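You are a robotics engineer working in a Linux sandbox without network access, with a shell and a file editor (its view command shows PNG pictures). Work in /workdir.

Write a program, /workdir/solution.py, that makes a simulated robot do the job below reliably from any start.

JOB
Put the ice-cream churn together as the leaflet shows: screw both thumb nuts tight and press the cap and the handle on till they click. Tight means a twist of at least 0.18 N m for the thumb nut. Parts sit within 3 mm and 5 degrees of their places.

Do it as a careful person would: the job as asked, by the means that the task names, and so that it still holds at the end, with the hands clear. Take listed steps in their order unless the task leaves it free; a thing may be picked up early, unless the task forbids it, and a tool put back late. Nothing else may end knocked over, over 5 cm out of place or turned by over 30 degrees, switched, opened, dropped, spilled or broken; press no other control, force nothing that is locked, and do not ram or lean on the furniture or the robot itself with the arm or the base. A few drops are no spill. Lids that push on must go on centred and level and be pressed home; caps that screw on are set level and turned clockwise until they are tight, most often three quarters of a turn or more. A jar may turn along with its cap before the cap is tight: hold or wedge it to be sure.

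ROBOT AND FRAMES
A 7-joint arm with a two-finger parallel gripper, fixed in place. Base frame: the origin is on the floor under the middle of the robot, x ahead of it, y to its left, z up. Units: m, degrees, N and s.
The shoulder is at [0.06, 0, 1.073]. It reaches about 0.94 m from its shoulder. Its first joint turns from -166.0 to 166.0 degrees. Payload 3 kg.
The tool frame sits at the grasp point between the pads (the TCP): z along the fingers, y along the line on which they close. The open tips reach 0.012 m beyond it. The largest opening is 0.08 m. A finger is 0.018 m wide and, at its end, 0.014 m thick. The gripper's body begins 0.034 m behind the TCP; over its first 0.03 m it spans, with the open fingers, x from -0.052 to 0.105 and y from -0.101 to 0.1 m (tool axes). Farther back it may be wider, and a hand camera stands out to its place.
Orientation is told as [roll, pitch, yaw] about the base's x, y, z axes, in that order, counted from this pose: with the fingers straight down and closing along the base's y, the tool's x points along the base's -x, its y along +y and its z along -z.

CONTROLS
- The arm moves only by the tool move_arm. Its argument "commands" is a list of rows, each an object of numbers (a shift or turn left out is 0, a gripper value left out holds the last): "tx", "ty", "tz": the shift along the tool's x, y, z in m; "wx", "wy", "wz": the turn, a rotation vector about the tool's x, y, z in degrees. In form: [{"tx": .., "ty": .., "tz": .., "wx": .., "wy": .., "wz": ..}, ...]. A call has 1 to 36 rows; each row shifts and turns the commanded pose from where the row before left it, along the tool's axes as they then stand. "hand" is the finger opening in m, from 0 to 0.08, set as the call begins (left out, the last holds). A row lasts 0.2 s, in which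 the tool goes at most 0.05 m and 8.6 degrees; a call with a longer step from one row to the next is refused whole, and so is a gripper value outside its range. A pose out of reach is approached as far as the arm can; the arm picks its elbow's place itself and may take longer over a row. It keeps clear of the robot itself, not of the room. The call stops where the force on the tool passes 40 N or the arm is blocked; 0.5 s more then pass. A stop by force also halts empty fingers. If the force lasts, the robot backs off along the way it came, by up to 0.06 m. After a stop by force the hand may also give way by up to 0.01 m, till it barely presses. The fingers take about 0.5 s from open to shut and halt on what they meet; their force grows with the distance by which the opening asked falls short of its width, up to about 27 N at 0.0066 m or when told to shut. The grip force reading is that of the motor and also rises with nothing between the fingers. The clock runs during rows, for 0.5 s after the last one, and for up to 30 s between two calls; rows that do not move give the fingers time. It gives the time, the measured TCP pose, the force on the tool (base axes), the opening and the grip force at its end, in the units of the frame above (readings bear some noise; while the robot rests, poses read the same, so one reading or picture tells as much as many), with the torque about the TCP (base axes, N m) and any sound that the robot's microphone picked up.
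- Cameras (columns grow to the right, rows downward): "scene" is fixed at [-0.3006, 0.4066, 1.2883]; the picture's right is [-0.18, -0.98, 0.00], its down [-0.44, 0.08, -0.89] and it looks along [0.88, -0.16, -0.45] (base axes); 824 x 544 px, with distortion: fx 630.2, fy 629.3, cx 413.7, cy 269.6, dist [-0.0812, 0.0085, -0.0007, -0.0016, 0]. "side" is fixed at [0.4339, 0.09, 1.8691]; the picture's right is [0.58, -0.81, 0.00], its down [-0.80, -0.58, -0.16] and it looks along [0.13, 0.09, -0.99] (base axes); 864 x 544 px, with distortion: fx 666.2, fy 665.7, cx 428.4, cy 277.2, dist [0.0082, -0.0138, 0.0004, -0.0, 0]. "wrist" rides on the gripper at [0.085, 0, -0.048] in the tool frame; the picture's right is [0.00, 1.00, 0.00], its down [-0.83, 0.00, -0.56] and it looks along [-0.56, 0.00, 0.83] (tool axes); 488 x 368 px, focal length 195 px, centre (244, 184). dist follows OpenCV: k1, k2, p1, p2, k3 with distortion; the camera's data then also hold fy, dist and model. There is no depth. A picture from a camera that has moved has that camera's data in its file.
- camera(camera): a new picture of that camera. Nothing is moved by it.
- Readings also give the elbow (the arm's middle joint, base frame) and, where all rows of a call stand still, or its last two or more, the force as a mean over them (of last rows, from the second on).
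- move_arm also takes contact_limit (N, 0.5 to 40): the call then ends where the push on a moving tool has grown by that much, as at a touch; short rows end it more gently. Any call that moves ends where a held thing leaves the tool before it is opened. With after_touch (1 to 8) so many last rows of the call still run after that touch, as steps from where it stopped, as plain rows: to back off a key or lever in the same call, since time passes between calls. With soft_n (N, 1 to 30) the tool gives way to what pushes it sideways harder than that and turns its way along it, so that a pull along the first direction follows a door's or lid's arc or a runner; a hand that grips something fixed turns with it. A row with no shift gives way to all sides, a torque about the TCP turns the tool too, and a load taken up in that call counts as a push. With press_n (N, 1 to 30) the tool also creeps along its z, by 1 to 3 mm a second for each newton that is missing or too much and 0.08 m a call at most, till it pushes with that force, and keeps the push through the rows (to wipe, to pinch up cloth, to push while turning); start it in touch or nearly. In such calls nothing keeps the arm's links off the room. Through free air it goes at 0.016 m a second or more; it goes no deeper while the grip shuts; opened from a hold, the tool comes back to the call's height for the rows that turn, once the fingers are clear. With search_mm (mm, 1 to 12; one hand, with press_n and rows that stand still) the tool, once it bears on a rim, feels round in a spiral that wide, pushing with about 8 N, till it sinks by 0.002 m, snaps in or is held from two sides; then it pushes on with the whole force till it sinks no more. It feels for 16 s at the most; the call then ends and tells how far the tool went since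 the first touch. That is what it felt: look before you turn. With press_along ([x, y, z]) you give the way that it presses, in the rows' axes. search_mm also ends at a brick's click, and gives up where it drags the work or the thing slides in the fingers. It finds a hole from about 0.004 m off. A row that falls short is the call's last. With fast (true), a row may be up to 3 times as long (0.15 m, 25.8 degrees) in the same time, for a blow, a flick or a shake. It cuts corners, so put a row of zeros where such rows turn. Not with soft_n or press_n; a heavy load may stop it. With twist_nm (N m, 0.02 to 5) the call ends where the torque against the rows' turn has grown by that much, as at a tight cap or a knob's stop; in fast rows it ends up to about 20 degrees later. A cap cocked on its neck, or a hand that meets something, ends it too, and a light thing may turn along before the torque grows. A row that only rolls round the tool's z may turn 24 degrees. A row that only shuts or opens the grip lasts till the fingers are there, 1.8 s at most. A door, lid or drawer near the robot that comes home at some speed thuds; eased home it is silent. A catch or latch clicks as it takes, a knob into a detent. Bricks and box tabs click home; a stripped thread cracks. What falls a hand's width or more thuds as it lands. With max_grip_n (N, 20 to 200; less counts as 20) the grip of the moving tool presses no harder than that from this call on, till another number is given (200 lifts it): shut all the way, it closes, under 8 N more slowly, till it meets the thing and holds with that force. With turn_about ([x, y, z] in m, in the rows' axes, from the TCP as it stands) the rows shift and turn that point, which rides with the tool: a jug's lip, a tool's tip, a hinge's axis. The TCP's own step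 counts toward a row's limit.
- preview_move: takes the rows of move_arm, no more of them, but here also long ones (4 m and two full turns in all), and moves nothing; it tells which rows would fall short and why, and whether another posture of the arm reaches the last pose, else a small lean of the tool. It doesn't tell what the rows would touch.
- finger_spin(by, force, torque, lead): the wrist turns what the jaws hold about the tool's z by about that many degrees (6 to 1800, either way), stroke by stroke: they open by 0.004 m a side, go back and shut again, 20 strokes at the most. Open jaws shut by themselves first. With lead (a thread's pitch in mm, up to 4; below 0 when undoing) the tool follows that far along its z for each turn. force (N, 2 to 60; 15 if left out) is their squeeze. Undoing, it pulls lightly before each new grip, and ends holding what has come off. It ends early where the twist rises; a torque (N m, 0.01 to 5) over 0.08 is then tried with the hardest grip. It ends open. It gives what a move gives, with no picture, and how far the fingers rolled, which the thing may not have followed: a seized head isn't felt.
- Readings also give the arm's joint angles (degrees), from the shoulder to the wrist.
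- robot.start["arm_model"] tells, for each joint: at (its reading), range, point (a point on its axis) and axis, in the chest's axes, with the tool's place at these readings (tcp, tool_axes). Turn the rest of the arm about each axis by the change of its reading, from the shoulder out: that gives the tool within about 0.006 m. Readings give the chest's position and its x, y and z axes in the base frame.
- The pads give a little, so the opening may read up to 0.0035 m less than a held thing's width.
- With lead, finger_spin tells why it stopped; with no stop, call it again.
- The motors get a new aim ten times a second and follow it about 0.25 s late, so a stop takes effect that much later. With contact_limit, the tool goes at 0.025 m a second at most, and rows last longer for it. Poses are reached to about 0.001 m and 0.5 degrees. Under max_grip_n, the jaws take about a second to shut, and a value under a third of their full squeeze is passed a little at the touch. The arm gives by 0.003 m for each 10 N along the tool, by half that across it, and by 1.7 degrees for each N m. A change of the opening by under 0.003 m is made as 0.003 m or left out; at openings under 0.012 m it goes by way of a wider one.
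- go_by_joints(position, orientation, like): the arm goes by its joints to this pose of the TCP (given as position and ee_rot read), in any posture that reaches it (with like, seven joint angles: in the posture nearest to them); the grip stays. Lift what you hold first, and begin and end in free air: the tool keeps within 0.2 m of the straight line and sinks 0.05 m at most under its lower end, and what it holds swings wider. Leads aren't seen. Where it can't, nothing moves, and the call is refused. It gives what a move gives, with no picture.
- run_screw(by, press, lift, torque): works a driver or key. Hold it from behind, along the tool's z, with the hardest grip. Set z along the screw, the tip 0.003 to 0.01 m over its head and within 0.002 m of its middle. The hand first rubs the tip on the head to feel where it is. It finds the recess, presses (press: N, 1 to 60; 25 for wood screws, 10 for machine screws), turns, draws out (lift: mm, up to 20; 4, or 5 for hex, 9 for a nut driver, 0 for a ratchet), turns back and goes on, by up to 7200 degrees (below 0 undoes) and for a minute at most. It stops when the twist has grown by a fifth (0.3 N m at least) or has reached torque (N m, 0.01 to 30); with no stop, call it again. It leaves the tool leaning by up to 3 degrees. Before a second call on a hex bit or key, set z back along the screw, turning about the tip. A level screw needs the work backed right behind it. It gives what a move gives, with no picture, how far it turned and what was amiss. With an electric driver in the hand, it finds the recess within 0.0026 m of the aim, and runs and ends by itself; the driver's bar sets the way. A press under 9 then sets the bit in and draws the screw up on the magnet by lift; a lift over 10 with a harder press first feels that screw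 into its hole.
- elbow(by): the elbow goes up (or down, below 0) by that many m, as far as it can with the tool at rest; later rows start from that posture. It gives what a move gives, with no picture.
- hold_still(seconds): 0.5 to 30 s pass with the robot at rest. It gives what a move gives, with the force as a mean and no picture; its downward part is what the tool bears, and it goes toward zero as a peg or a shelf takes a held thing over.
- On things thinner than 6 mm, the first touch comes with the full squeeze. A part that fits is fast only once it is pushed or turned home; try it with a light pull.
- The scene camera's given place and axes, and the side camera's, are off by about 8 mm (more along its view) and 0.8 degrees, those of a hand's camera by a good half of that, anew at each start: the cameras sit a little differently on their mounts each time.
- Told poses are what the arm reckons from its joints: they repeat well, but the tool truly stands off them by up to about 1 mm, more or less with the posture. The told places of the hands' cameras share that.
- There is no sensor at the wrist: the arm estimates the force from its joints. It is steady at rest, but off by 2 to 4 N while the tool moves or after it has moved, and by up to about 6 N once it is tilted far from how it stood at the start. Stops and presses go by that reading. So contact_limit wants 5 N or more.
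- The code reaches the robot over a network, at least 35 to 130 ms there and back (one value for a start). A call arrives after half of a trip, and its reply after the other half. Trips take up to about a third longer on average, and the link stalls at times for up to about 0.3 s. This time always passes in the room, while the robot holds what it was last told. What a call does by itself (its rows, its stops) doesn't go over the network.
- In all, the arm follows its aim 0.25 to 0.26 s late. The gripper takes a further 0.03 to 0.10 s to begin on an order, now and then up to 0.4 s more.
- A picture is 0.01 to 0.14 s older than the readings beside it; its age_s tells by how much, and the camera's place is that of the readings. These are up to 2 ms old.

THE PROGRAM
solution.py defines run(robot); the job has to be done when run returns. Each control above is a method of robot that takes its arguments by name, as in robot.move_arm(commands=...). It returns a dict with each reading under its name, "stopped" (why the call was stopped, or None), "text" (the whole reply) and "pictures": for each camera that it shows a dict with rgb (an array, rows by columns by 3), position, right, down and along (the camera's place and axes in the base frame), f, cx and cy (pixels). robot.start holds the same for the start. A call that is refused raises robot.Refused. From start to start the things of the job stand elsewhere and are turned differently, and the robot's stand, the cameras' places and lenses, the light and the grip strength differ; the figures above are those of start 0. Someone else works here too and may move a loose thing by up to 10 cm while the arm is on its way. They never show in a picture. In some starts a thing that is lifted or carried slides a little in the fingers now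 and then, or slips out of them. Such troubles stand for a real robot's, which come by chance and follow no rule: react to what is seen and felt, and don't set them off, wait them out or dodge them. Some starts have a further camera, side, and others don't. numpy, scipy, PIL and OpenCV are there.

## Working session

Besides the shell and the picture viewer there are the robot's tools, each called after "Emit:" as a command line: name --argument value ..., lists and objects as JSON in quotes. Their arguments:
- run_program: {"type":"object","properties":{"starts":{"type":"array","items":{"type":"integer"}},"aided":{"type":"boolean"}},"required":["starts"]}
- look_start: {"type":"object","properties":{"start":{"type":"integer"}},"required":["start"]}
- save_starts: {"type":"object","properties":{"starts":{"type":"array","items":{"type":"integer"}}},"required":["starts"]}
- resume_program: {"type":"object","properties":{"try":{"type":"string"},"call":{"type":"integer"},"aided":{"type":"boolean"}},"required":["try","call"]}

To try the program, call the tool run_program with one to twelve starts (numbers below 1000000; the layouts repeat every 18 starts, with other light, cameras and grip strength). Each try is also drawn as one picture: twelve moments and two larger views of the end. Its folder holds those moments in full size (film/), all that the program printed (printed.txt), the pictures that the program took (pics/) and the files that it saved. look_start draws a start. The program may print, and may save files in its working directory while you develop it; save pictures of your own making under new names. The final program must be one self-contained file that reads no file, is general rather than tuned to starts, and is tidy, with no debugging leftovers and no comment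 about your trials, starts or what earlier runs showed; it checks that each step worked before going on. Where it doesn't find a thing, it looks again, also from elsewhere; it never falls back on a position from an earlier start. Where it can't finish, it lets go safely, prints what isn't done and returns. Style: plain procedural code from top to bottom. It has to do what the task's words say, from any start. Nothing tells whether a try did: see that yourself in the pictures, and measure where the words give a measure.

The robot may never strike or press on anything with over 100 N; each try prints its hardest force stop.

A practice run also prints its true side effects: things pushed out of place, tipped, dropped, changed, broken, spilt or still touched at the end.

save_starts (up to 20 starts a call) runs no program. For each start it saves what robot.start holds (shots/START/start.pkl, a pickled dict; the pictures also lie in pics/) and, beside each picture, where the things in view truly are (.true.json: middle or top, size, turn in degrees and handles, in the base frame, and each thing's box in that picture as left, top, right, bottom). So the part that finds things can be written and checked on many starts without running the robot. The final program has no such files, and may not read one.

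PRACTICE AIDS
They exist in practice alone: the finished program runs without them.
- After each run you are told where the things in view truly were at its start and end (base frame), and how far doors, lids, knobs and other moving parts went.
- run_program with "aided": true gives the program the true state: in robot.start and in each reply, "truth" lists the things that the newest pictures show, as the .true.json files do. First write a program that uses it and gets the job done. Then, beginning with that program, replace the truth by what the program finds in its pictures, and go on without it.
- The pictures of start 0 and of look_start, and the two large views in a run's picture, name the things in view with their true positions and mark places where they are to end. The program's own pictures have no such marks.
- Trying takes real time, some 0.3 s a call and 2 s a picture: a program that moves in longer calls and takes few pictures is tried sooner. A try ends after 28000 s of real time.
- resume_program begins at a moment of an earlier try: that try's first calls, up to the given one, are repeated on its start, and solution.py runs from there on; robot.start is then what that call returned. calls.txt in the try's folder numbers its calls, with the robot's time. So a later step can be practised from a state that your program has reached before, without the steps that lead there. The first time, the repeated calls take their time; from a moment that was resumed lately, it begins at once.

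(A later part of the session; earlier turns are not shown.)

```bash
cd /workdir; mkdir -p dev; cat > dev/base.py <<'E'
import numpy as np, cv2, pickle
from scipy.spatial.transform import Rotation as Rot
R0=np.diag([-1.,1.,-1.])
def rot_of(rpy): return Rot.from_euler('xyz',rpy,degrees=True).as_matrix()@R0
def rpy_of(R): return Rot.from_matrix(R@R0).as_euler('xyz',degrees=True)
S={}
def note(r):
    S['r']=r; S['p']=np.array(r['position']); S['R']=rot_of(r['ee_rot']); return r
def rows_to(p0,Ra,p,R,step=0.04,ang=8):
    rv=Rot.from_matrix(Ra.T@R).as_rotvec()
    n=int(max(1,np.ceil(np.linalg.norm(p-p0)/step),np.ceil(np.degrees(np.linalg.norm(rv))/ang)))
    rows=[]
    for i in range(n):
        Ri=Ra@Rot.from_rotvec(rv*i/n).as_matrix()
        t=Ri.T@(p-p0)/n; w=np.degrees(rv)/n
        rows.append(dict(tx=t[0],ty=t[1],tz=t[2],wx=w[0],wy=w[1],wz=w[2]))
    return [{k:float(v) for k,v in r.items()} for r in rows]
def go(robot,p,R=None,step=0.04,ang=8,**kw):
    R=S['R'] if R is None else R
    rows=rows_to(S['p'],S['R'],np.array(p,float),R,step,ang)
    for i in range(0,len(rows),36):
        r=note(robot.move_arm(commands=rows[i:i+36],**kw))
        if r['stopped']: print('STOP',r['stopped']); break
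    return r
def truth(r,name): return [t for t in r['truth'] if t['name']==name]
CAMP=np.array([0.085,0,-0.048])
E
cat > dev/e1.py <<'E'
def run(robot):
    note(robot.start)
    T=robot.start['truth']; print(T)
    tub=np.array(truth(robot.start,'churn tub')[0]['centre'])
    r=go(robot,S['p']+[0,0,0.05]); print(r['text']); print(r.keys(), r['pictures'].keys())
    u=np.array([np.cos(np.radians(42)),np.sin(np.radians(42)),0]); v=np.array([-u[1],u[0],0])
    # leaflet
    for dv in (0.1,0,-0.1):
      for z in (1.04,):
        go(robot,tub*[1,1,0]+u*0.2+v*dv+[0,0,z+0.04],rot_of([0,-10,42]))
        robot.camera(camera='wrist')
    for dv in (-0.1,0,0.1):
        go(robot,tub*[1,1,0]+u*0.19+v*dv+[0,0,0.99],rot_of([0,-10,42]))
        robot.camera(camera='wrist')
    r=go(robot,tub*[1,1,0]+[0,0,1.0],rot_of([0,0,42]))
    r=robot.camera(camera='wrist'); print(r['text'])
E
cat dev/base.py dev/e1.py > solution.py; python3 -c "
import json,glob
for i in range(18):
  for f in glob.glob(f'shots/{i}/pics/*.true.json'):
    for t in json.load(open(f))['things']:
      if t['name'] in('leaflet','dasher board'): print(i,t)
"
```

```text
4 {'name': 'dasher board', 'centre': [0.21, 0.501, 0.752], 'size': [0.22, 0.26, 0.024], 'yaw': -40.0, 'tilt': 0, 'foot_top_z': [0.74, 0.764], 'box': [245, 0, 444, 133]}
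4 {'name': 'dasher board', 'centre': [0.21, 0.501, 0.752], 'size': [0.22, 0.26, 0.024], 'yaw': -40.0, 'tilt': 0, 'foot_top_z': [0.74, 0.764], 'box': [258, 183, 411, 274]}
4 {'name': 'dasher board', 'centre': [0.21, 0.501, 0.752], 'size': [0.22, 0.26, 0.024], 'yaw': -40.0, 'tilt': 0, 'foot_top_z': [0.74, 0.764], 'box': [220, 318, 416, 398]}
7 {'name': 'dasher board', 'centre': [0.32, 0.55, 0.752], 'size': [0.22, 0.26, 0.024], 'yaw': -48.0, 'tilt': 0, 'foot_top_z': [0.74, 0.764], 'box': [237, 112, 372, 238]}
7 {'name': 'dasher board', 'centre': [0.32, 0.55, 0.752], 'size': [0.22, 0.26, 0.024], 'yaw': -48.0, 'tilt': 0, 'foot_top_z': [0.74, 0.764], 'box': [220, 133, 376, 284]}
7 {'name': 'dasher board', 'centre': [0.32, 0.55, 0.752], 'size': [0.22, 0.26, 0.024], 'yaw': -48.0, 'tilt': 0, 'foot_top_z': [0.74, 0.764], 'box': [91, 344, 348, 514]}
9 {'name': 'dasher board', 'centre': [0.324, 0.547, 0.752], 'size': [0.22, 0.26, 0.024], 'yaw': -39.0, 'tilt': 0, 'foot_top_z': [0.74, 0.764], 'box': [211, 12, 371, 182]}
9 {'name': 'dasher board', 'centre': [0.324, 0.547, 0.752], 'size': [0.22, 0.26, 0.024], 'yaw': -39.0, 'tilt': 0, 'foot_top_z': [0.74, 0.764], 'box': [266, 139, 392, 257]}
9 {'name': 'dasher board', 'centre': [0.324, 0.547, 0.752], 'size': [0.22, 0.26, 0.024], 'yaw': -39.0, 'tilt': 0, 'foot_top_z': [0.74, 0.764], 'box': [199, 324, 391, 425]}
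11 {'name': 'dasher board', 'centre': [0.229, 0.428, 0.752], 'size': [0.22, 0.26, 0.024], 'yaw': -42.0, 'tilt': 0, 'foot_top_z': [0.74, 0.764], 'box': [102, 0, 373, 140]}
11 {'name': 'leaflet', 'centre': [0.708, 0.523, 0.873], 'size': [0.42, 0.193, 0.265], 'yaw': -54.0, 'tilt': 0, 'foot_top_z': [0.74, 1.005], 'box': [195, 190, 446, 368]}
11 {'name': 'dasher board', 'centre': [0.229, 0.428, 0.752], 'size': [0.22, 0.26, 0.024], 'yaw': -42.0, 'tilt': 0, 'foot_top_z': [0.74, 0.764], 'box': [182, 191, 320, 334]}
11 {'name': 'leaflet', 'centre': [0.708, 0.523, 0.873], 'size': [0.42, 0.193, 0.265], 'yaw': -54.0, 'tilt': 0, 'foot_top_z': [0.74, 1.005], 'box': [331, -1, 562, 205]}
11 {'name': 'dasher board', 'centre': [0.229, 0.428, 0.752], 'size': [0.22, 0.26, 0.024], 'yaw': -42.0, 'tilt': 0, 'foot_top_z': [0.74, 0.764], 'box': [127, 412, 455, 556]}
11 {'name': 'leaflet', 'centre': [0.708, 0.523, 0.873], 'size': [0.42, 0.193, 0.265], 'yaw': -54.0, 'tilt': 0, 'foot_top_z': [0.74, 1.005], 'box': [-15, 143, 287, 407]}
13 {'name': 'dasher board', 'centre': [0.279, 0.415, 0.752], 'size': [0.22, 0.26, 0.024], 'yaw': -44.0, 'tilt': 0, 'foot_top_z': [0.74, 0.764], 'box': [172, 0, 329, 172]}
13 {'name': 'dasher board', 'centre': [0.279, 0.415, 0.752], 'size': [0.22, 0.26, 0.024], 'yaw': -44.0, 'tilt': 0, 'foot_top_z': [0.74, 0.764], 'box': [179, 193, 325, 334]}
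13 {'name': 'dasher board', 'centre': [0.279, 0.415, 0.752], 'size': [0.22, 0.26, 0.024], 'yaw': -44.0, 'tilt': 0, 'foot_top_z': [0.74, 0.764], 'box': [221, 355, 506, 476]}
15 {'name': 'dasher board', 'centre': [0.29, 0.586, 0.752], 'size': [0.22, 0.26, 0.024], 'yaw': -38.0, 'tilt': 0, 'foot_top_z': [0.74, 0.764], 'box': [235, 0, 455, 161]}
15 {'name': 'dasher board', 'centre': [0.29, 0.586, 0.752], 'size': [0.22, 0.26, 0.024], 'yaw': -38.0, 'tilt': 0, 'foot_top_z': [0.74, 0.764], 'box': [198, 292, 343, 442]}
15 {'name': 'dasher board', 'centre': [0.29, 0.586, 0.752], 'size': [0.22, 0.26, 0.024], 'yaw': -38.0, 'tilt': 0, 'foot_top_z': [0.74, 0.764], 'box': [123, 313, 381, 473]}
17 {'name': 'dasher board', 'centre': [0.297, 0.485, 0.752], 'size': [0.22, 0.26, 0.024], 'yaw': -44.0, 'tilt': 0, 'foot_top_z': [0.74, 0.764], 'box': [377, 0, 488, 105]}
17 {'name': 'dasher board', 'centre': [0.297, 0.485, 0.752], 'size': [0.22, 0.26, 0.024], 'yaw': -44.0, 'tilt': 0, 'foot_top_z': [0.74, 0.764], 'box': [284, 127, 389, 211]}
17 {'name': 'dasher board', 'centre': [0.297, 0.485, 0.752], 'size': [0.22, 0.26, 0.024], 'yaw': -44.0, 'tilt': 0, 'foot_top_z': [0.74, 0.764], 'box': [405, 356, 672, 504]}
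```

```bash
cd /workdir; python3 -c "
import cv2
a=cv2.imread('shots/13/pics/000_side.png'); print(a.shape)
b=cv2.imread('shots/10/pics/000_side.png')
c=cv2.imread('shots/11/pics/000_side.png')
cv2.imwrite('v/t.png',cv2.resize(c[0:210,320:540],None,fx=5,fy=5,interpolation=cv2.INTER_CUBIC))
"
```

```text
(544, 864, 3)
```

```bash
cd /workdir; cat > dev/e1.py <<'E'
def run(robot):
    note(robot.start)
    tub=np.array(truth(robot.start,'churn tub')[0]['centre'])
    r=go(robot,S['p']+[0,0,0.07]); print(r['text']); print(r.keys(), r['pictures'].keys())
    c=np.array([0.708,0.523,0.873])
    u=np.array([np.cos(np.radians(36)),np.sin(np.radians(36)),0]); v=np.array([-u[1],u[0],0]); z=np.array([0,0,1.])
    up=(0.193*u+0.265*z); up/=np.linalg.norm(up); n=-0.808*u+0.589*z
    R=rot_of([0,-22,36])
    for a,dvs in ((0.12,(0.11,0,-0.11)),(0.03,(-0.11,0,0.11)),(-0.05,(0.14,0.05,-0.11))):
      for dv in dvs:
        cam=c+up*a+v*dv+n*0.145
        go(robot,cam-R@CAMP,R)
        robot.camera(camera='wrist')
    go(robot,S['p']+[0,0,0.15])
    r=go(robot,tub*[1,1,0]+[0,0,1.0],rot_of([0,0,42]))
    r=robot.camera(camera='wrist'); print(r['text'])
E
cat dev/base.py dev/e1.py > solution.py
```

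```text
(no output)
```

Emit:
run_program --starts '[11]' --aided true

```text
start 11: the program ran to its end; ended at 20 s after 22 calls; force stops 0; side effects: none; picture: runs/003_start11/film.png
truly, at the start (base frame, m): churn tub middle [0.486, 0.314, 0.829], turned -43.0 degrees; churn can middle [0.265, 0.39, 0.806], turned -42.0 degrees; churn dasher middle [0.246, 0.514, 0.843], turned -42.0 degrees; can lid middle [0.31, 0.207, 0.754], turned -159.0 degrees; churn bridge middle [0.753, 0.184, 0.746], turned 119.0 degrees; white bush middle [0.683, 0.029, 0.76], turned -42.0 degrees; red crank middle [0.426, 0.081, 0.755], turned -83.0 degrees; thumb nut middle [0.494, -0.032, 0.75], turned 134.0 degrees; thumb nut middle [0.776, -0.005, 0.748], turned -33.0 degrees; shaft cap middle [0.709, -0.103, 0.748], turned -113.0 degrees; crank handle middle [0.58, 0.186, 0.762], turned -134.0 degrees; dasher board middle [0.229, 0.428, 0.752], turned -42.0 degrees; leaflet middle [0.708, 0.523, 0.873], turned -54.0 degrees
truly, at the end (base frame, m): churn tub middle [0.486, 0.314, 0.829], turned -43.0 degrees; churn can middle [0.265, 0.39, 0.806], turned -42.0 degrees; churn dasher middle [0.246, 0.514, 0.843], turned -42.0 degrees; can lid middle [0.31, 0.207, 0.754], turned -159.0 degrees; churn bridge middle [0.753, 0.184, 0.746], turned 119.0 degrees; white bush middle [0.683, 0.029, 0.76], turned -42.0 degrees; red crank middle [0.426, 0.081, 0.755], turned -83.0 degrees; thumb nut middle [0.494, -0.032, 0.75], turned 134.0 degrees; thumb nut middle [0.776, -0.005, 0.748], turned -33.0 degrees; shaft cap middle [0.709, -0.103, 0.748], turned -113.0 degrees; crank handle middle [0.58, 0.186, 0.762], turned -134.0 degrees; leaflet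 middle [0.708, 0.523, 0.873], turned -54.0 degrees; dasher board middle [0.229, 0.428, 0.752], turned -42.0 degrees; crank board middle [0.611, 0.053, 0.75], turned -42.0 degrees
time: 1.0
position: [0.3558, 0.4319, 1.0982]
ee_rot: [0.0, -0.1, 0.0]
wrist_force: [-2.0, -0.7, 0.3]
torque: [0.17, -0.09, 0.03]
gripper_width: 0.08
gripper_force: 0.0
joint angles: [54.8, -5.3, 0.8, 120.7, 0.0, 64.6, 55.5]
elbow: [0.0899, 0.044, 1.395]
joints allow a turn about the tool's z of: [60.0, -260.0]
chest position: [-0.0, 0.0001, 1.073]
chest axes: [[1.0, 0.0, 0.0], [0.0, 1.0, 0.0], [0.0, 0.0, 1.0]]
dict_keys(['stopped', 'text', 'time', 'position', 'ee_rot', 'wrist_force', 'torque', 'gripper_width', 'gripper_force', 'joint angles', 'elbow', "joints allow a turn about the tool's z of", 'chest position', 'chest axes', 'truth', 'pictures']) dict_keys([])
taken
```

```bash
cd /workdir; ls -R runs/003_start11; cat runs/003_start11/calls.txt | head -8 | cut -c1-300; python3 -c "
import cv2,glob,numpy as np
fs=sorted(glob.glob('runs/003_start11/pics/*wrist.png'))[-10:-1]
ims=[cv2.resize(cv2.imread(f)[::-1,::-1],None,fx=1.35,fy=1.35,interpolation=cv2.INTER_CUBIC) for f in fs]
ims[3],ims[5]=ims[5],ims[3]
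cv2.imwrite('v/t.png',np.vstack([np.hstack(ims[k*3:k*3+3]) for k in range(3)]))
"
```

```text
runs/003_start11:
calls.txt
film
film.png
pics
printed.txt
solution.py

runs/003_start11/film:
00_0s.png
01_0s.png
02_5s.png
03_5s.png
04_5s.png
05_10s.png
06_10s.png
07_16s.png
08_16s.png
09_16s.png
10_20s.png
11_20s.png

runs/003_start11/pics:
000_scene.json
000_scene.png
000_side.json
000_side.png
000_wrist.json
000_wrist.png
003_wrist.json
003_wrist.png
005_wrist.json
005_wrist.png
008_wrist.json
008_wrist.png
010_wrist.json
010_wrist.png
013_wrist.json
013_wrist.png
015_wrist.json
015_wrist.png
017_wrist.json
017_wrist.png
019_wrist.json
019_wrist.png
022_wrist.json
022_wrist.png
025_wrist.json
025_wrist.png
1 1.0 s move_arm
2 4.0 s move_arm
3 4.0 s camera
4 5.0 s move_arm
5 5.0 s camera
6 6.2 s move_arm
7 6.3 s camera
8 8.0 s move_arm
```

View /workdir/v/t.png

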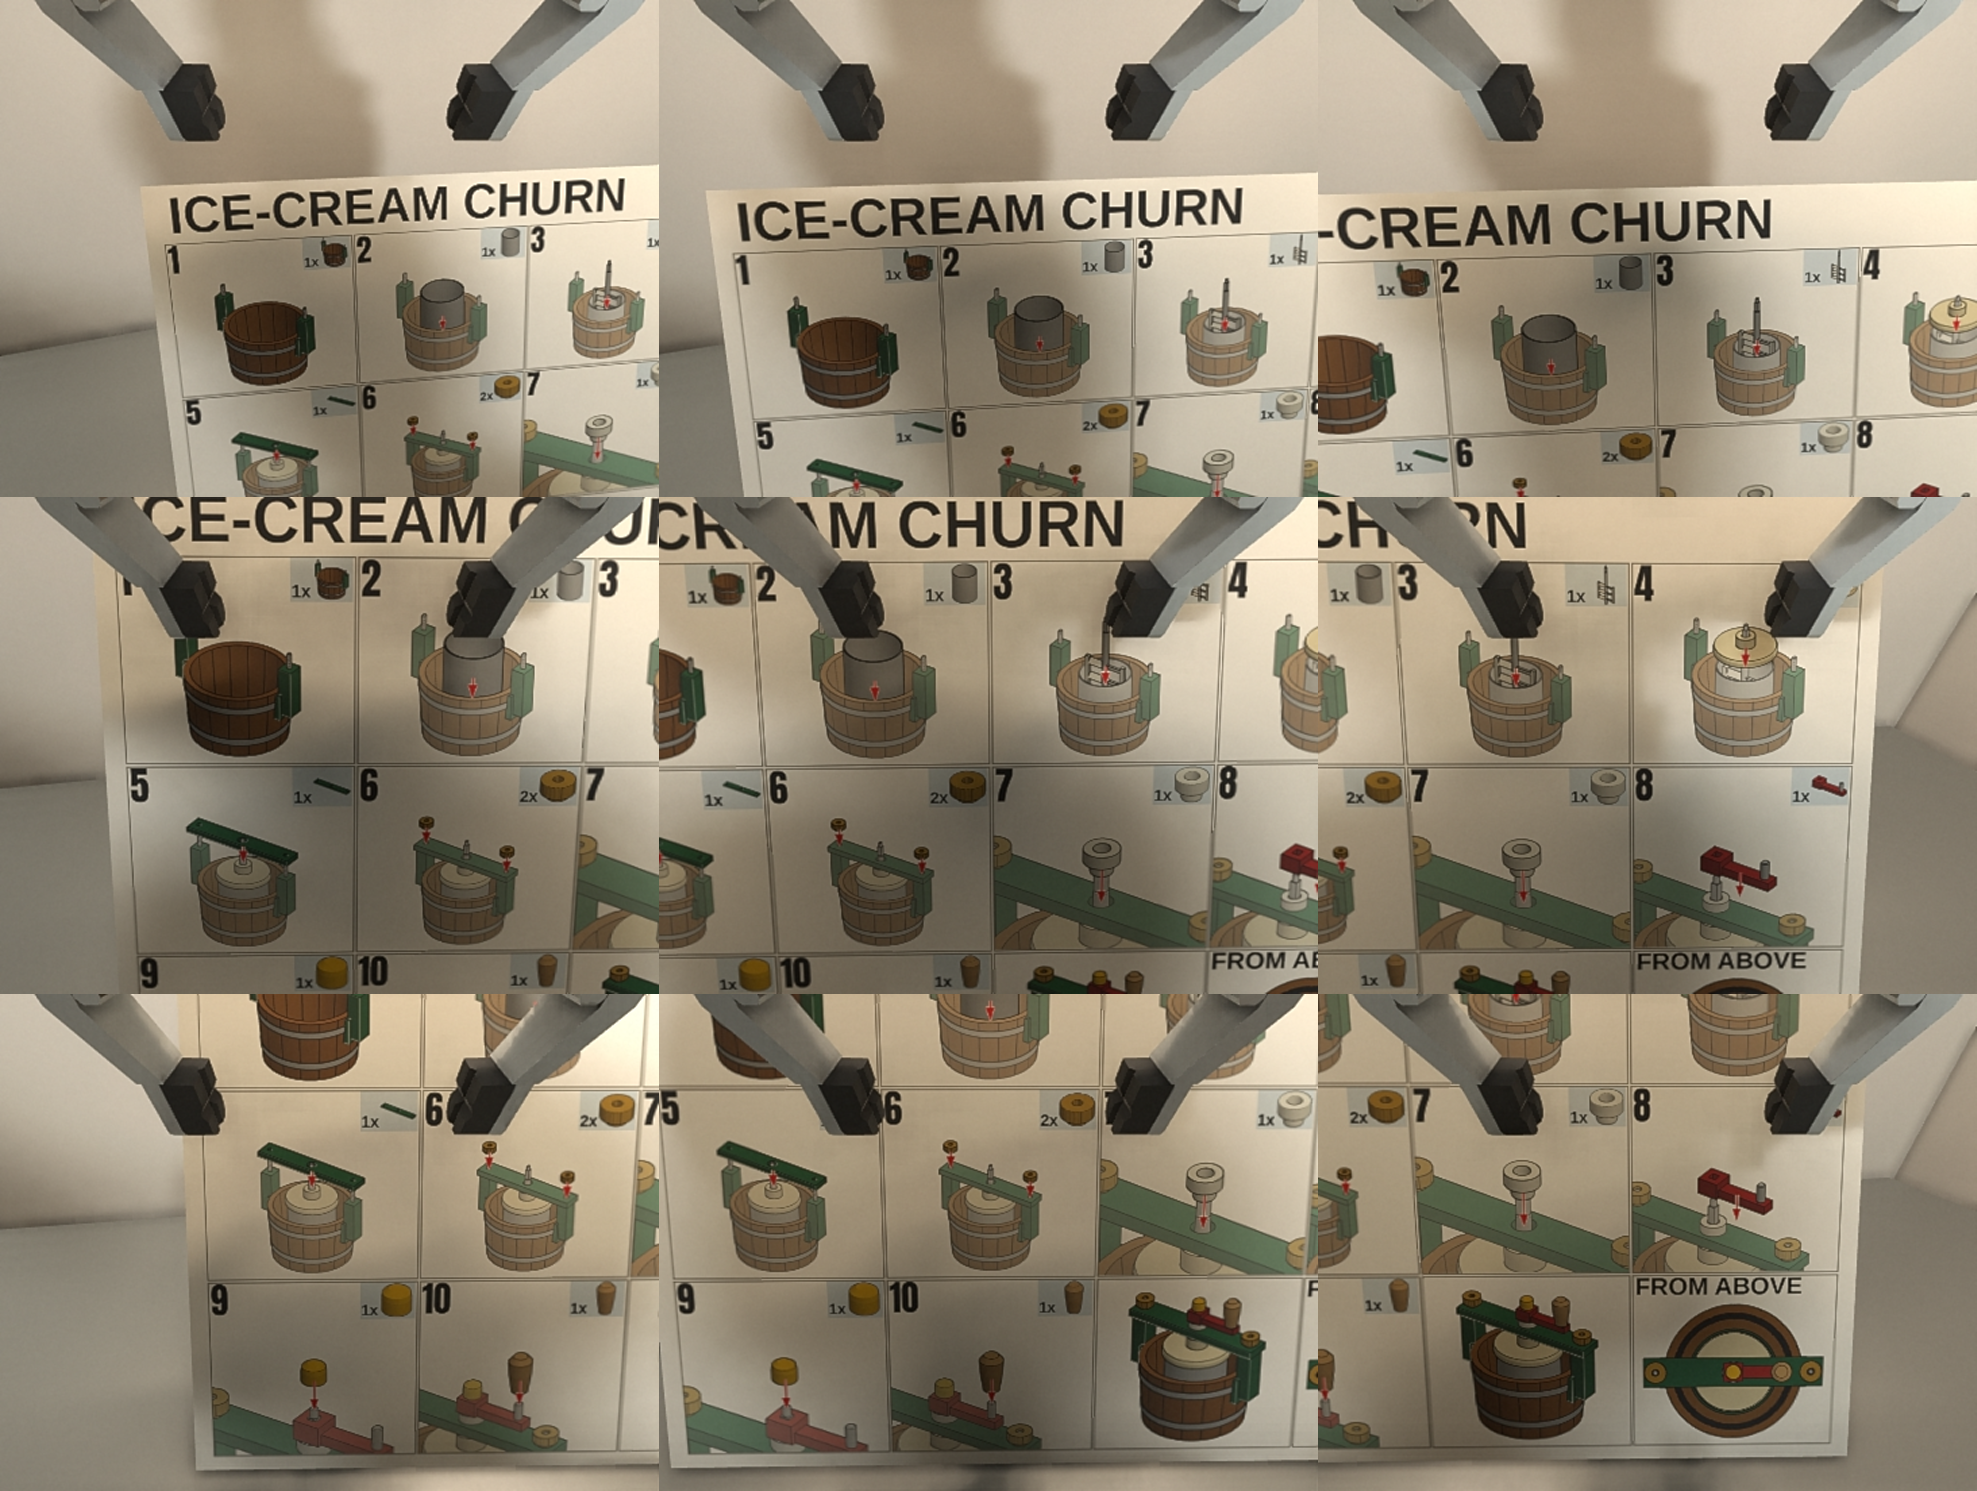

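```bash
cd /workdir; cat > dev/e2.py <<'E'
PICS=[]
def snap(robot,tag):
    r=robot.camera(camera='wrist'); p=r['pictures']['wrist']
    PICS.append(dict(tag=tag,pic=p,pos=S['p'].copy(),R=S['R'].copy(),truth=r.get('truth'),width=S['r']['gripper_width'],q=S['r']['joint angles']))
def view(robot,P,yaw,pitch,dist,ang,tag):
    R=rot_of([0,pitch,yaw])
    d=R@np.array([-np.sin(np.radians(ang)),0,np.cos(np.radians(ang))])
    p=np.array(P)-d*dist-R@CAMP
    go(robot,p,R); note(robot.hold_still(seconds=0.5)); snap(robot,tag)
def run(robot):
    note(robot.start)
    T={}
    for t in robot.start['truth']: T.setdefault(t['name'],[]).append(np.array(t['centre']))
    go(robot,S['p']+[0,0,0.07])
    tub=T['churn tub'][0]
    for yaw in (-43,2,47,92,137,182):
        view(robot,tub*[1,1,0]+[0,0,0.85],yaw,0,0.22,20,'tub')
    view(robot,tub*[1,1,0]+[0,0,0.85],47,20,0.2,20,'tub')
    view(robot,tub*[1,1,0]+[0,0,0.85],47,-25,0.24,20,'tub')
    view(robot,tub*[1,1,0]+[0,0,0.85],20,-35,0.24,20,'tub')
    go(robot,S['p']*[1,1,0]+[0,0,1.05],rot_of([0,0,47]))
    for s in (1,-1):
        P=tub*[1,1,0]+[0,0,0.9]+s*0.095*np.array([np.cos(np.radians(-43)),np.sin(np.radians(-43)),0])
        for yaw in (-43,47,137):
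            view(robot,P,yaw,0,0.115,30,'post')
        view(robot,P,47,-30,0.115,25,'post')
        go(robot,S['p']*[1,1,0]+[0,0,1.0],rot_of([0,0,47]))
    D=T['churn dasher'][0]*[1,1,0]
    go(robot,D+[0,0,1.02],rot_of([0,0,47]))
    for yaw in (-20,47,137):
        view(robot,D+[0,0,0.92],yaw,0,0.11,35,'dasher')
    view(robot,D+[0,0,0.92],137,-35,0.13,25,'dasher')
    view(robot,D+[0,0,0.92],90,-35,0.13,25,'dasher')
    view(robot,D+[0,0,0.85],48,-40,0.25,20,'dasher')
    view(robot,D+[0,0,0.92],48,-40,0.13,25,'dasher')
    go(robot,S['p']*[1,1,0]+[0,0,1.05],rot_of([0,0,47]))
    C=T['churn can'][0]
    for yaw in (47,137):
        view(robot,C,yaw,0,0.23,15,'can')
    view(robot,C,47,15,0.2,15,'can')
    go(robot,S['p']*[1,1,0]+[0,0,1.0],rot_of([0,0,47]))
    L=T['can lid'][0]
    go(robot,L*[1,1,0]+[0,0,1.0],rot_of([0,0,47]))
    for yaw,pitch in ((47,0),(137,0),(137,-25)):
        view(robot,L,yaw,pitch,0.17,22,'lid')
    go(robot,S['p']*[1,1,0]+[0,0,0.95],rot_of([0,0,47]))
    for name in ('red crank','thumb nut','shaft cap','white bush','churn bridge','crank handle'):
      for P in T[name]:
        go(robot,P*[1,1,0]+[0,0,0.97 if name in('crank handle','churn bridge') else 0.9],rot_of([0,0,47]))
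        dist=0.105 if name not in('churn bridge','crank handle') else 0.17
        for yaw,pitch in ((47,0),(137,0),(47,-30),(0,-30)):
            if name=='crank handle' and pitch: continue
            view(robot,P,yaw,pitch,dist+(0.025 if pitch else 0),25,name)
        go(robot,S['p']*[1,1,0]+[0,0,0.9 if name not in('churn bridge','crank handle') else 0.97],rot_of([0,0,47]))
    pickle.dump(PICS,open('pics.pkl','wb'))
E
cat dev/base.py dev/e2.py > solution.py
```

```text
(no output)
```

Emit:
run_program --starts '[11]' --aided true

```text
start 11: the program ran to its end; ended at 233 s after 191 calls; force stops 1, the hardest at 46 N; side effects: none; picture: runs/004_start11/film.png
truly, at the start (base frame, m): churn tub middle [0.486, 0.314, 0.829], turned -43.0 degrees; churn can middle [0.265, 0.39, 0.806], turned -42.0 degrees; churn dasher middle [0.246, 0.514, 0.843], turned -42.0 degrees; can lid middle [0.31, 0.207, 0.754], turned -159.0 degrees; churn bridge middle [0.753, 0.184, 0.746], turned 119.0 degrees; white bush middle [0.683, 0.029, 0.76], turned -42.0 degrees; red crank middle [0.426, 0.081, 0.755], turned -83.0 degrees; thumb nut middle [0.494, -0.032, 0.75], turned 134.0 degrees; thumb nut middle [0.776, -0.005, 0.748], turned -33.0 degrees; shaft cap middle [0.709, -0.103, 0.748], turned -113.0 degrees; crank handle middle [0.58, 0.186, 0.762], turned -134.0 degrees; dasher board middle [0.229, 0.428, 0.752], turned -42.0 degrees; leaflet middle [0.708, 0.523, 0.873], turned -54.0 degrees
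truly, at the end (base frame, m): churn tub middle [0.486, 0.312, 0.829], turned -45.0 degrees; churn can middle [0.265, 0.39, 0.806], turned -42.0 degrees; churn dasher middle [0.246, 0.514, 0.843], turned -42.0 degrees; can lid middle [0.31, 0.207, 0.754], turned -159.0 degrees; churn bridge middle [0.753, 0.184, 0.746], turned 119.0 degrees; white bush middle [0.683, 0.029, 0.76], turned -42.0 degrees; red crank middle [0.426, 0.081, 0.755], turned -83.0 degrees; thumb nut middle [0.494, -0.032, 0.75], turned 134.0 degrees; thumb nut middle [0.776, -0.005, 0.748], turned -33.0 degrees; shaft cap middle [0.709, -0.103, 0.748], turned -113.0 degrees; crank handle middle [0.58, 0.186, 0.762], turned -134.0 degrees; crank board middle [0.611, 0.053, 0.75], turned -42.0 degrees; leaflet middle [0.708, 0.523, 0.873], turned -54.0 degrees
STOP stopped in row 6: the arm was blocked (forearm on the robot's body); the commanded pose is now the measured one
STOP stopped in row 1: the arm was blocked (forearm on the robot's body); the commanded pose is now the measured one
STOP stopped in row 3: the force on the tool passed its limit at 46 N (the readings are from after the stop); the commanded pose is now the measured one
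```

```bash
cd /workdir; ls runs/004_start11; cat > dev/sheet.py <<'E'
import pickle,sys,cv2,numpy as np
def sheet(ims,out,cols=4,sc=1.0):
    ims=[cv2.resize(i,None,fx=sc,fy=sc,interpolation=cv2.INTER_CUBIC) if sc!=1 else i for i in ims]
    h=max(i.shape[0] for i in ims); w=max(i.shape[1] for i in ims)
    ims=[cv2.copyMakeBorder(i,0,h-i.shape[0],0,w-i.shape[1],cv2.BORDER_CONSTANT) for i in ims]
    while len(ims)%cols: ims.append(np.zeros_like(ims[0]))
    cv2.imwrite(out,np.vstack([np.hstack(ims[k:k+cols]) for k in range(0,len(ims),cols)]))
def bgr(p): return np.ascontiguousarray(p['rgb'][:,:,::-1])
def lab(i,t): i=i.copy(); cv2.putText(i,str(t),(4,14),0,0.5,(0,255,255),1); return i
E
python3 -c "
import sys; sys.path.insert(0,'dev')
from sheet import *
P=pickle.load(open('runs/004_start11/pics.pkl','rb'))
print([(i,p['tag']) for i,p in enumerate(P)])
for i,p in enumerate(P[:30]): print(i,p['pos'],p['q'])
sheet([lab(bgr(p['pic']),i) for i,p in enumerate(P) if i<16],'v/t.png')
"
```

```text
calls.txt
film
film.png
pics
pics.pkl
printed.txt
solution.py
[(0, 'tub'), (1, 'tub'), (2, 'tub'), (3, 'tub'), (4, 'tub'), (5, 'tub'), (6, 'tub'), (7, 'tub'), (8, 'tub'), (9, 'post'), (10, 'post'), (11, 'post'), (12, 'post'), (13, 'post'), (14, 'post'), (15, 'post'), (16, 'post'), (17, 'dasher'), (18, 'dasher'), (19, 'dasher'), (20, 'dasher'), (21, 'dasher'), (22, 'dasher'), (23, 'dasher'), (24, 'can'), (25, 'can'), (26, 'can'), (27, 'lid'), (28, 'lid'), (29, 'lid'), (30, 'red crank'), (31, 'red crank'), (32, 'red crank'), (33, 'red crank'), (34, 'thumb nut'), (35, 'thumb nut'), (36, 'thumb nut'), (37, 'thumb nut'), (38, 'thumb nut'), (39, 'thumb nut'), (40, 'thumb nut'), (41, 'thumb nut'), (42, 'shaft cap'), (43, 'shaft cap'), (44, 'shaft cap'), (45, 'shaft cap'), (46, 'white bush'),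 (47, 'white bush'), (48, 'white bush'), (49, 'white bush'), (50, 'churn bridge'), (51, 'churn bridge'), (52, 'churn bridge'), (53, 'churn bridge'), (54, 'crank handle'), (55, 'crank handle')]
0 [0.4928 0.3082 1.0089] [43.0, 1.3, -7.6, 126.6, 0.1, 52.1, 78.2]
1 [0.4962 0.314  1.0089] [41.7, 2.2, -6.0, 125.6, 0.6, 51.9, 33.5]
2 [0.4928 0.3216 1.009 ] [40.5, 2.7, -3.9, 124.8, 0.1, 52.7, -10.4]
3 [0.486  0.3233 1.0089] [39.2, 1.8, -2.0, 126.0, 0.0, 52.1, -54.7]
4 [0.4785 0.321  1.0089] [38.1, 0.7, -0.7, 127.5, 0.0, 51.7, -99.7]
5 [0.4761 0.3135 1.0092] [37.2, -0.4, -0.2, 128.7, 0.0, 51.7, -144.9]
6 [0.5291 0.3601 0.9753] [48.3, 25.1, -11.4, 96.1, 1.2, 79.1, -10.7]
7 [0.4358 0.2615 1.012 ] [50.4, -19.4, -17.1, 157.4, 1.4, 17.0, -15.1]
8 [0.3931 0.28   0.9967] [8.7, -24.0, 32.8, 166.1, -16.2, 1.4, 39.4]
9 [0.5767 0.2301 0.9518] [28.0, 11.5, -4.0, 122.5, 0.6, 45.9, 66.4]
10 [0.5749 0.2698 0.9527] [20.9, 14.0, 6.9, 118.8, -1.9, 47.6, -17.6]
11 [0.5344 0.2675 0.9506] [12.7, 8.8, 16.9, 127.1, -3.6, 44.3, -105.2]
12 [0.5576 0.2518 0.9674] [11.8, 3.9, 18.4, 139.8, 44.1, 10.3, -59.0]
13 [0.4364 0.3599 0.9509] [28.1, 5.2, 15.7, 131.6, -2.4, 43.6, 88.2]
14 [0.4361 0.3986 0.9521] [30.1, 9.3, 16.7, 126.0, -3.3, 45.3, 2.3]
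15 [0.3965 0.3977 0.9511] [25.0, 5.3, 24.8, 131.9, -3.2, 43.0, -85.2]
16 [0.4185 0.3813 0.9675] [21.0, -1.3, 26.5, 150.2, 3.8, 1.2, -3.4]
17 [0.267  0.5069 0.962 ] [36.4, 9.2, 31.8, 125.9, -6.4, 46.4, 92.3]
18 [0.2606 0.5304 0.9624] [32.1, 13.5, 38.2, 121.7, -11.5, 48.0, 30.4]
19 [0.2307 0.5286 0.9623] [20.0, 15.0, 53.5, 123.8, -16.2, 48.2, -53.6]
20 [0.2576 0.5041 0.9941] [-14.5, 10.6, 77.0, 131.9, 36.4, 42.5, -102.3]
21 [0.2457 0.4982 0.9947] [-7.6, -16.6, 79.5, 141.4, 78.3, 24.4, -82.7]
22 [0.1661 0.4234 0.9926] [23.1, -33.5, 72.3, 163.3, 48.3, 1.6, 4.4]
23 [0.1659 0.4235 0.9927] [23.1, -33.5, 72.4, 163.3, 48.2, 1.4, 4.4]
24 [0.2818 0.4091 0.9801] [-0.1, -13.9, 61.5, 140.7, 16.7, 47.1, 2.1]
25 [0.2471 0.4076 0.9801] [17.5, -13.9, 48.0, 143.8, 14.0, 46.6, -81.7]
26 [0.3116 0.441  0.9369] [14.9, 15.8, 45.9, 122.8, -8.7, 61.2, 18.9]
27 [0.325  0.2227 0.8639] [7.4, -9.2, 36.3, 165.7, 13.1, 22.2, -15.6]
28 [0.2945 0.2207 0.864 ] [26.3, -12.0, 20.2, 170.1, 11.5, 21.5, -101.4]
29 [0.33   0.1896 0.8618] [28.9, -5.3, -1.0, 161.0, 38.1, 40.0, -142.3]
```

View /workdir/v/t.png

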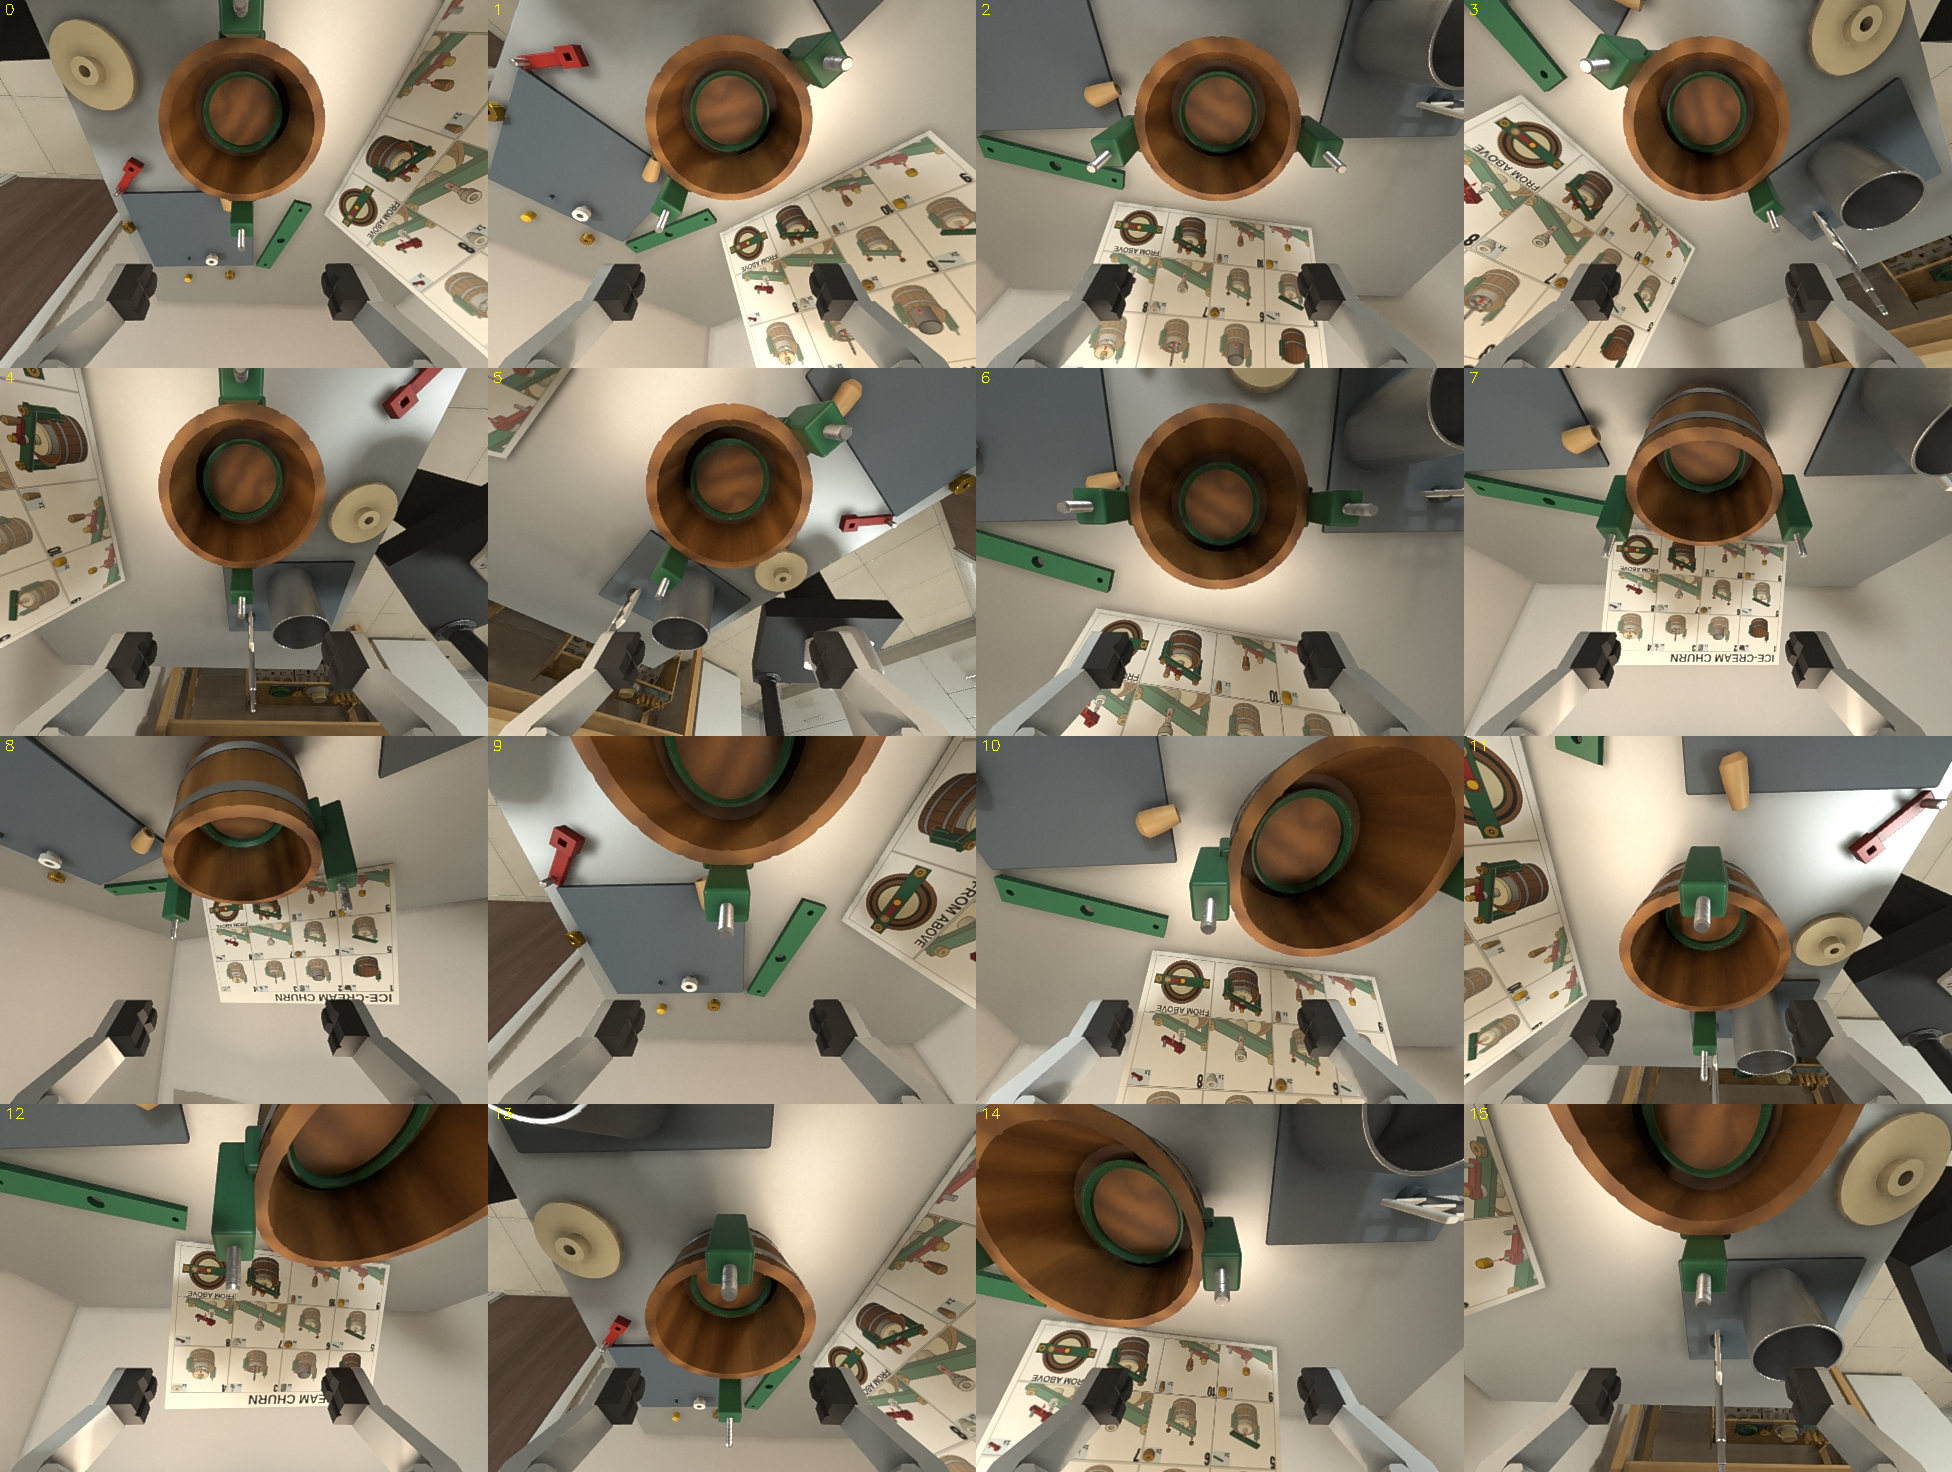

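```bash
cd /workdir; python3 -c "
import sys; sys.path.insert(0,'dev')
from sheet import *
P=pickle.load(open('runs/004_start11/pics.pkl','rb'))
sheet([lab(bgr(P[i]['pic']),i) for i in (17,18,19,20,21,22,24,25,26,27,28,29)],'v/t.png')
sheet([lab(cv2.resize(bgr(P[i]['pic'])[75:235,164:324] if P[i]['tag']!='red crank' else bgr(P[i]['pic'])[40:280,124:364],(390,390),interpolation=cv2.INTER_CUBIC),i) for i in list(range(30,40))+list(range(42,50))+[54,55]],'v/t2.png',5)
"
```

```text
(no output)
```

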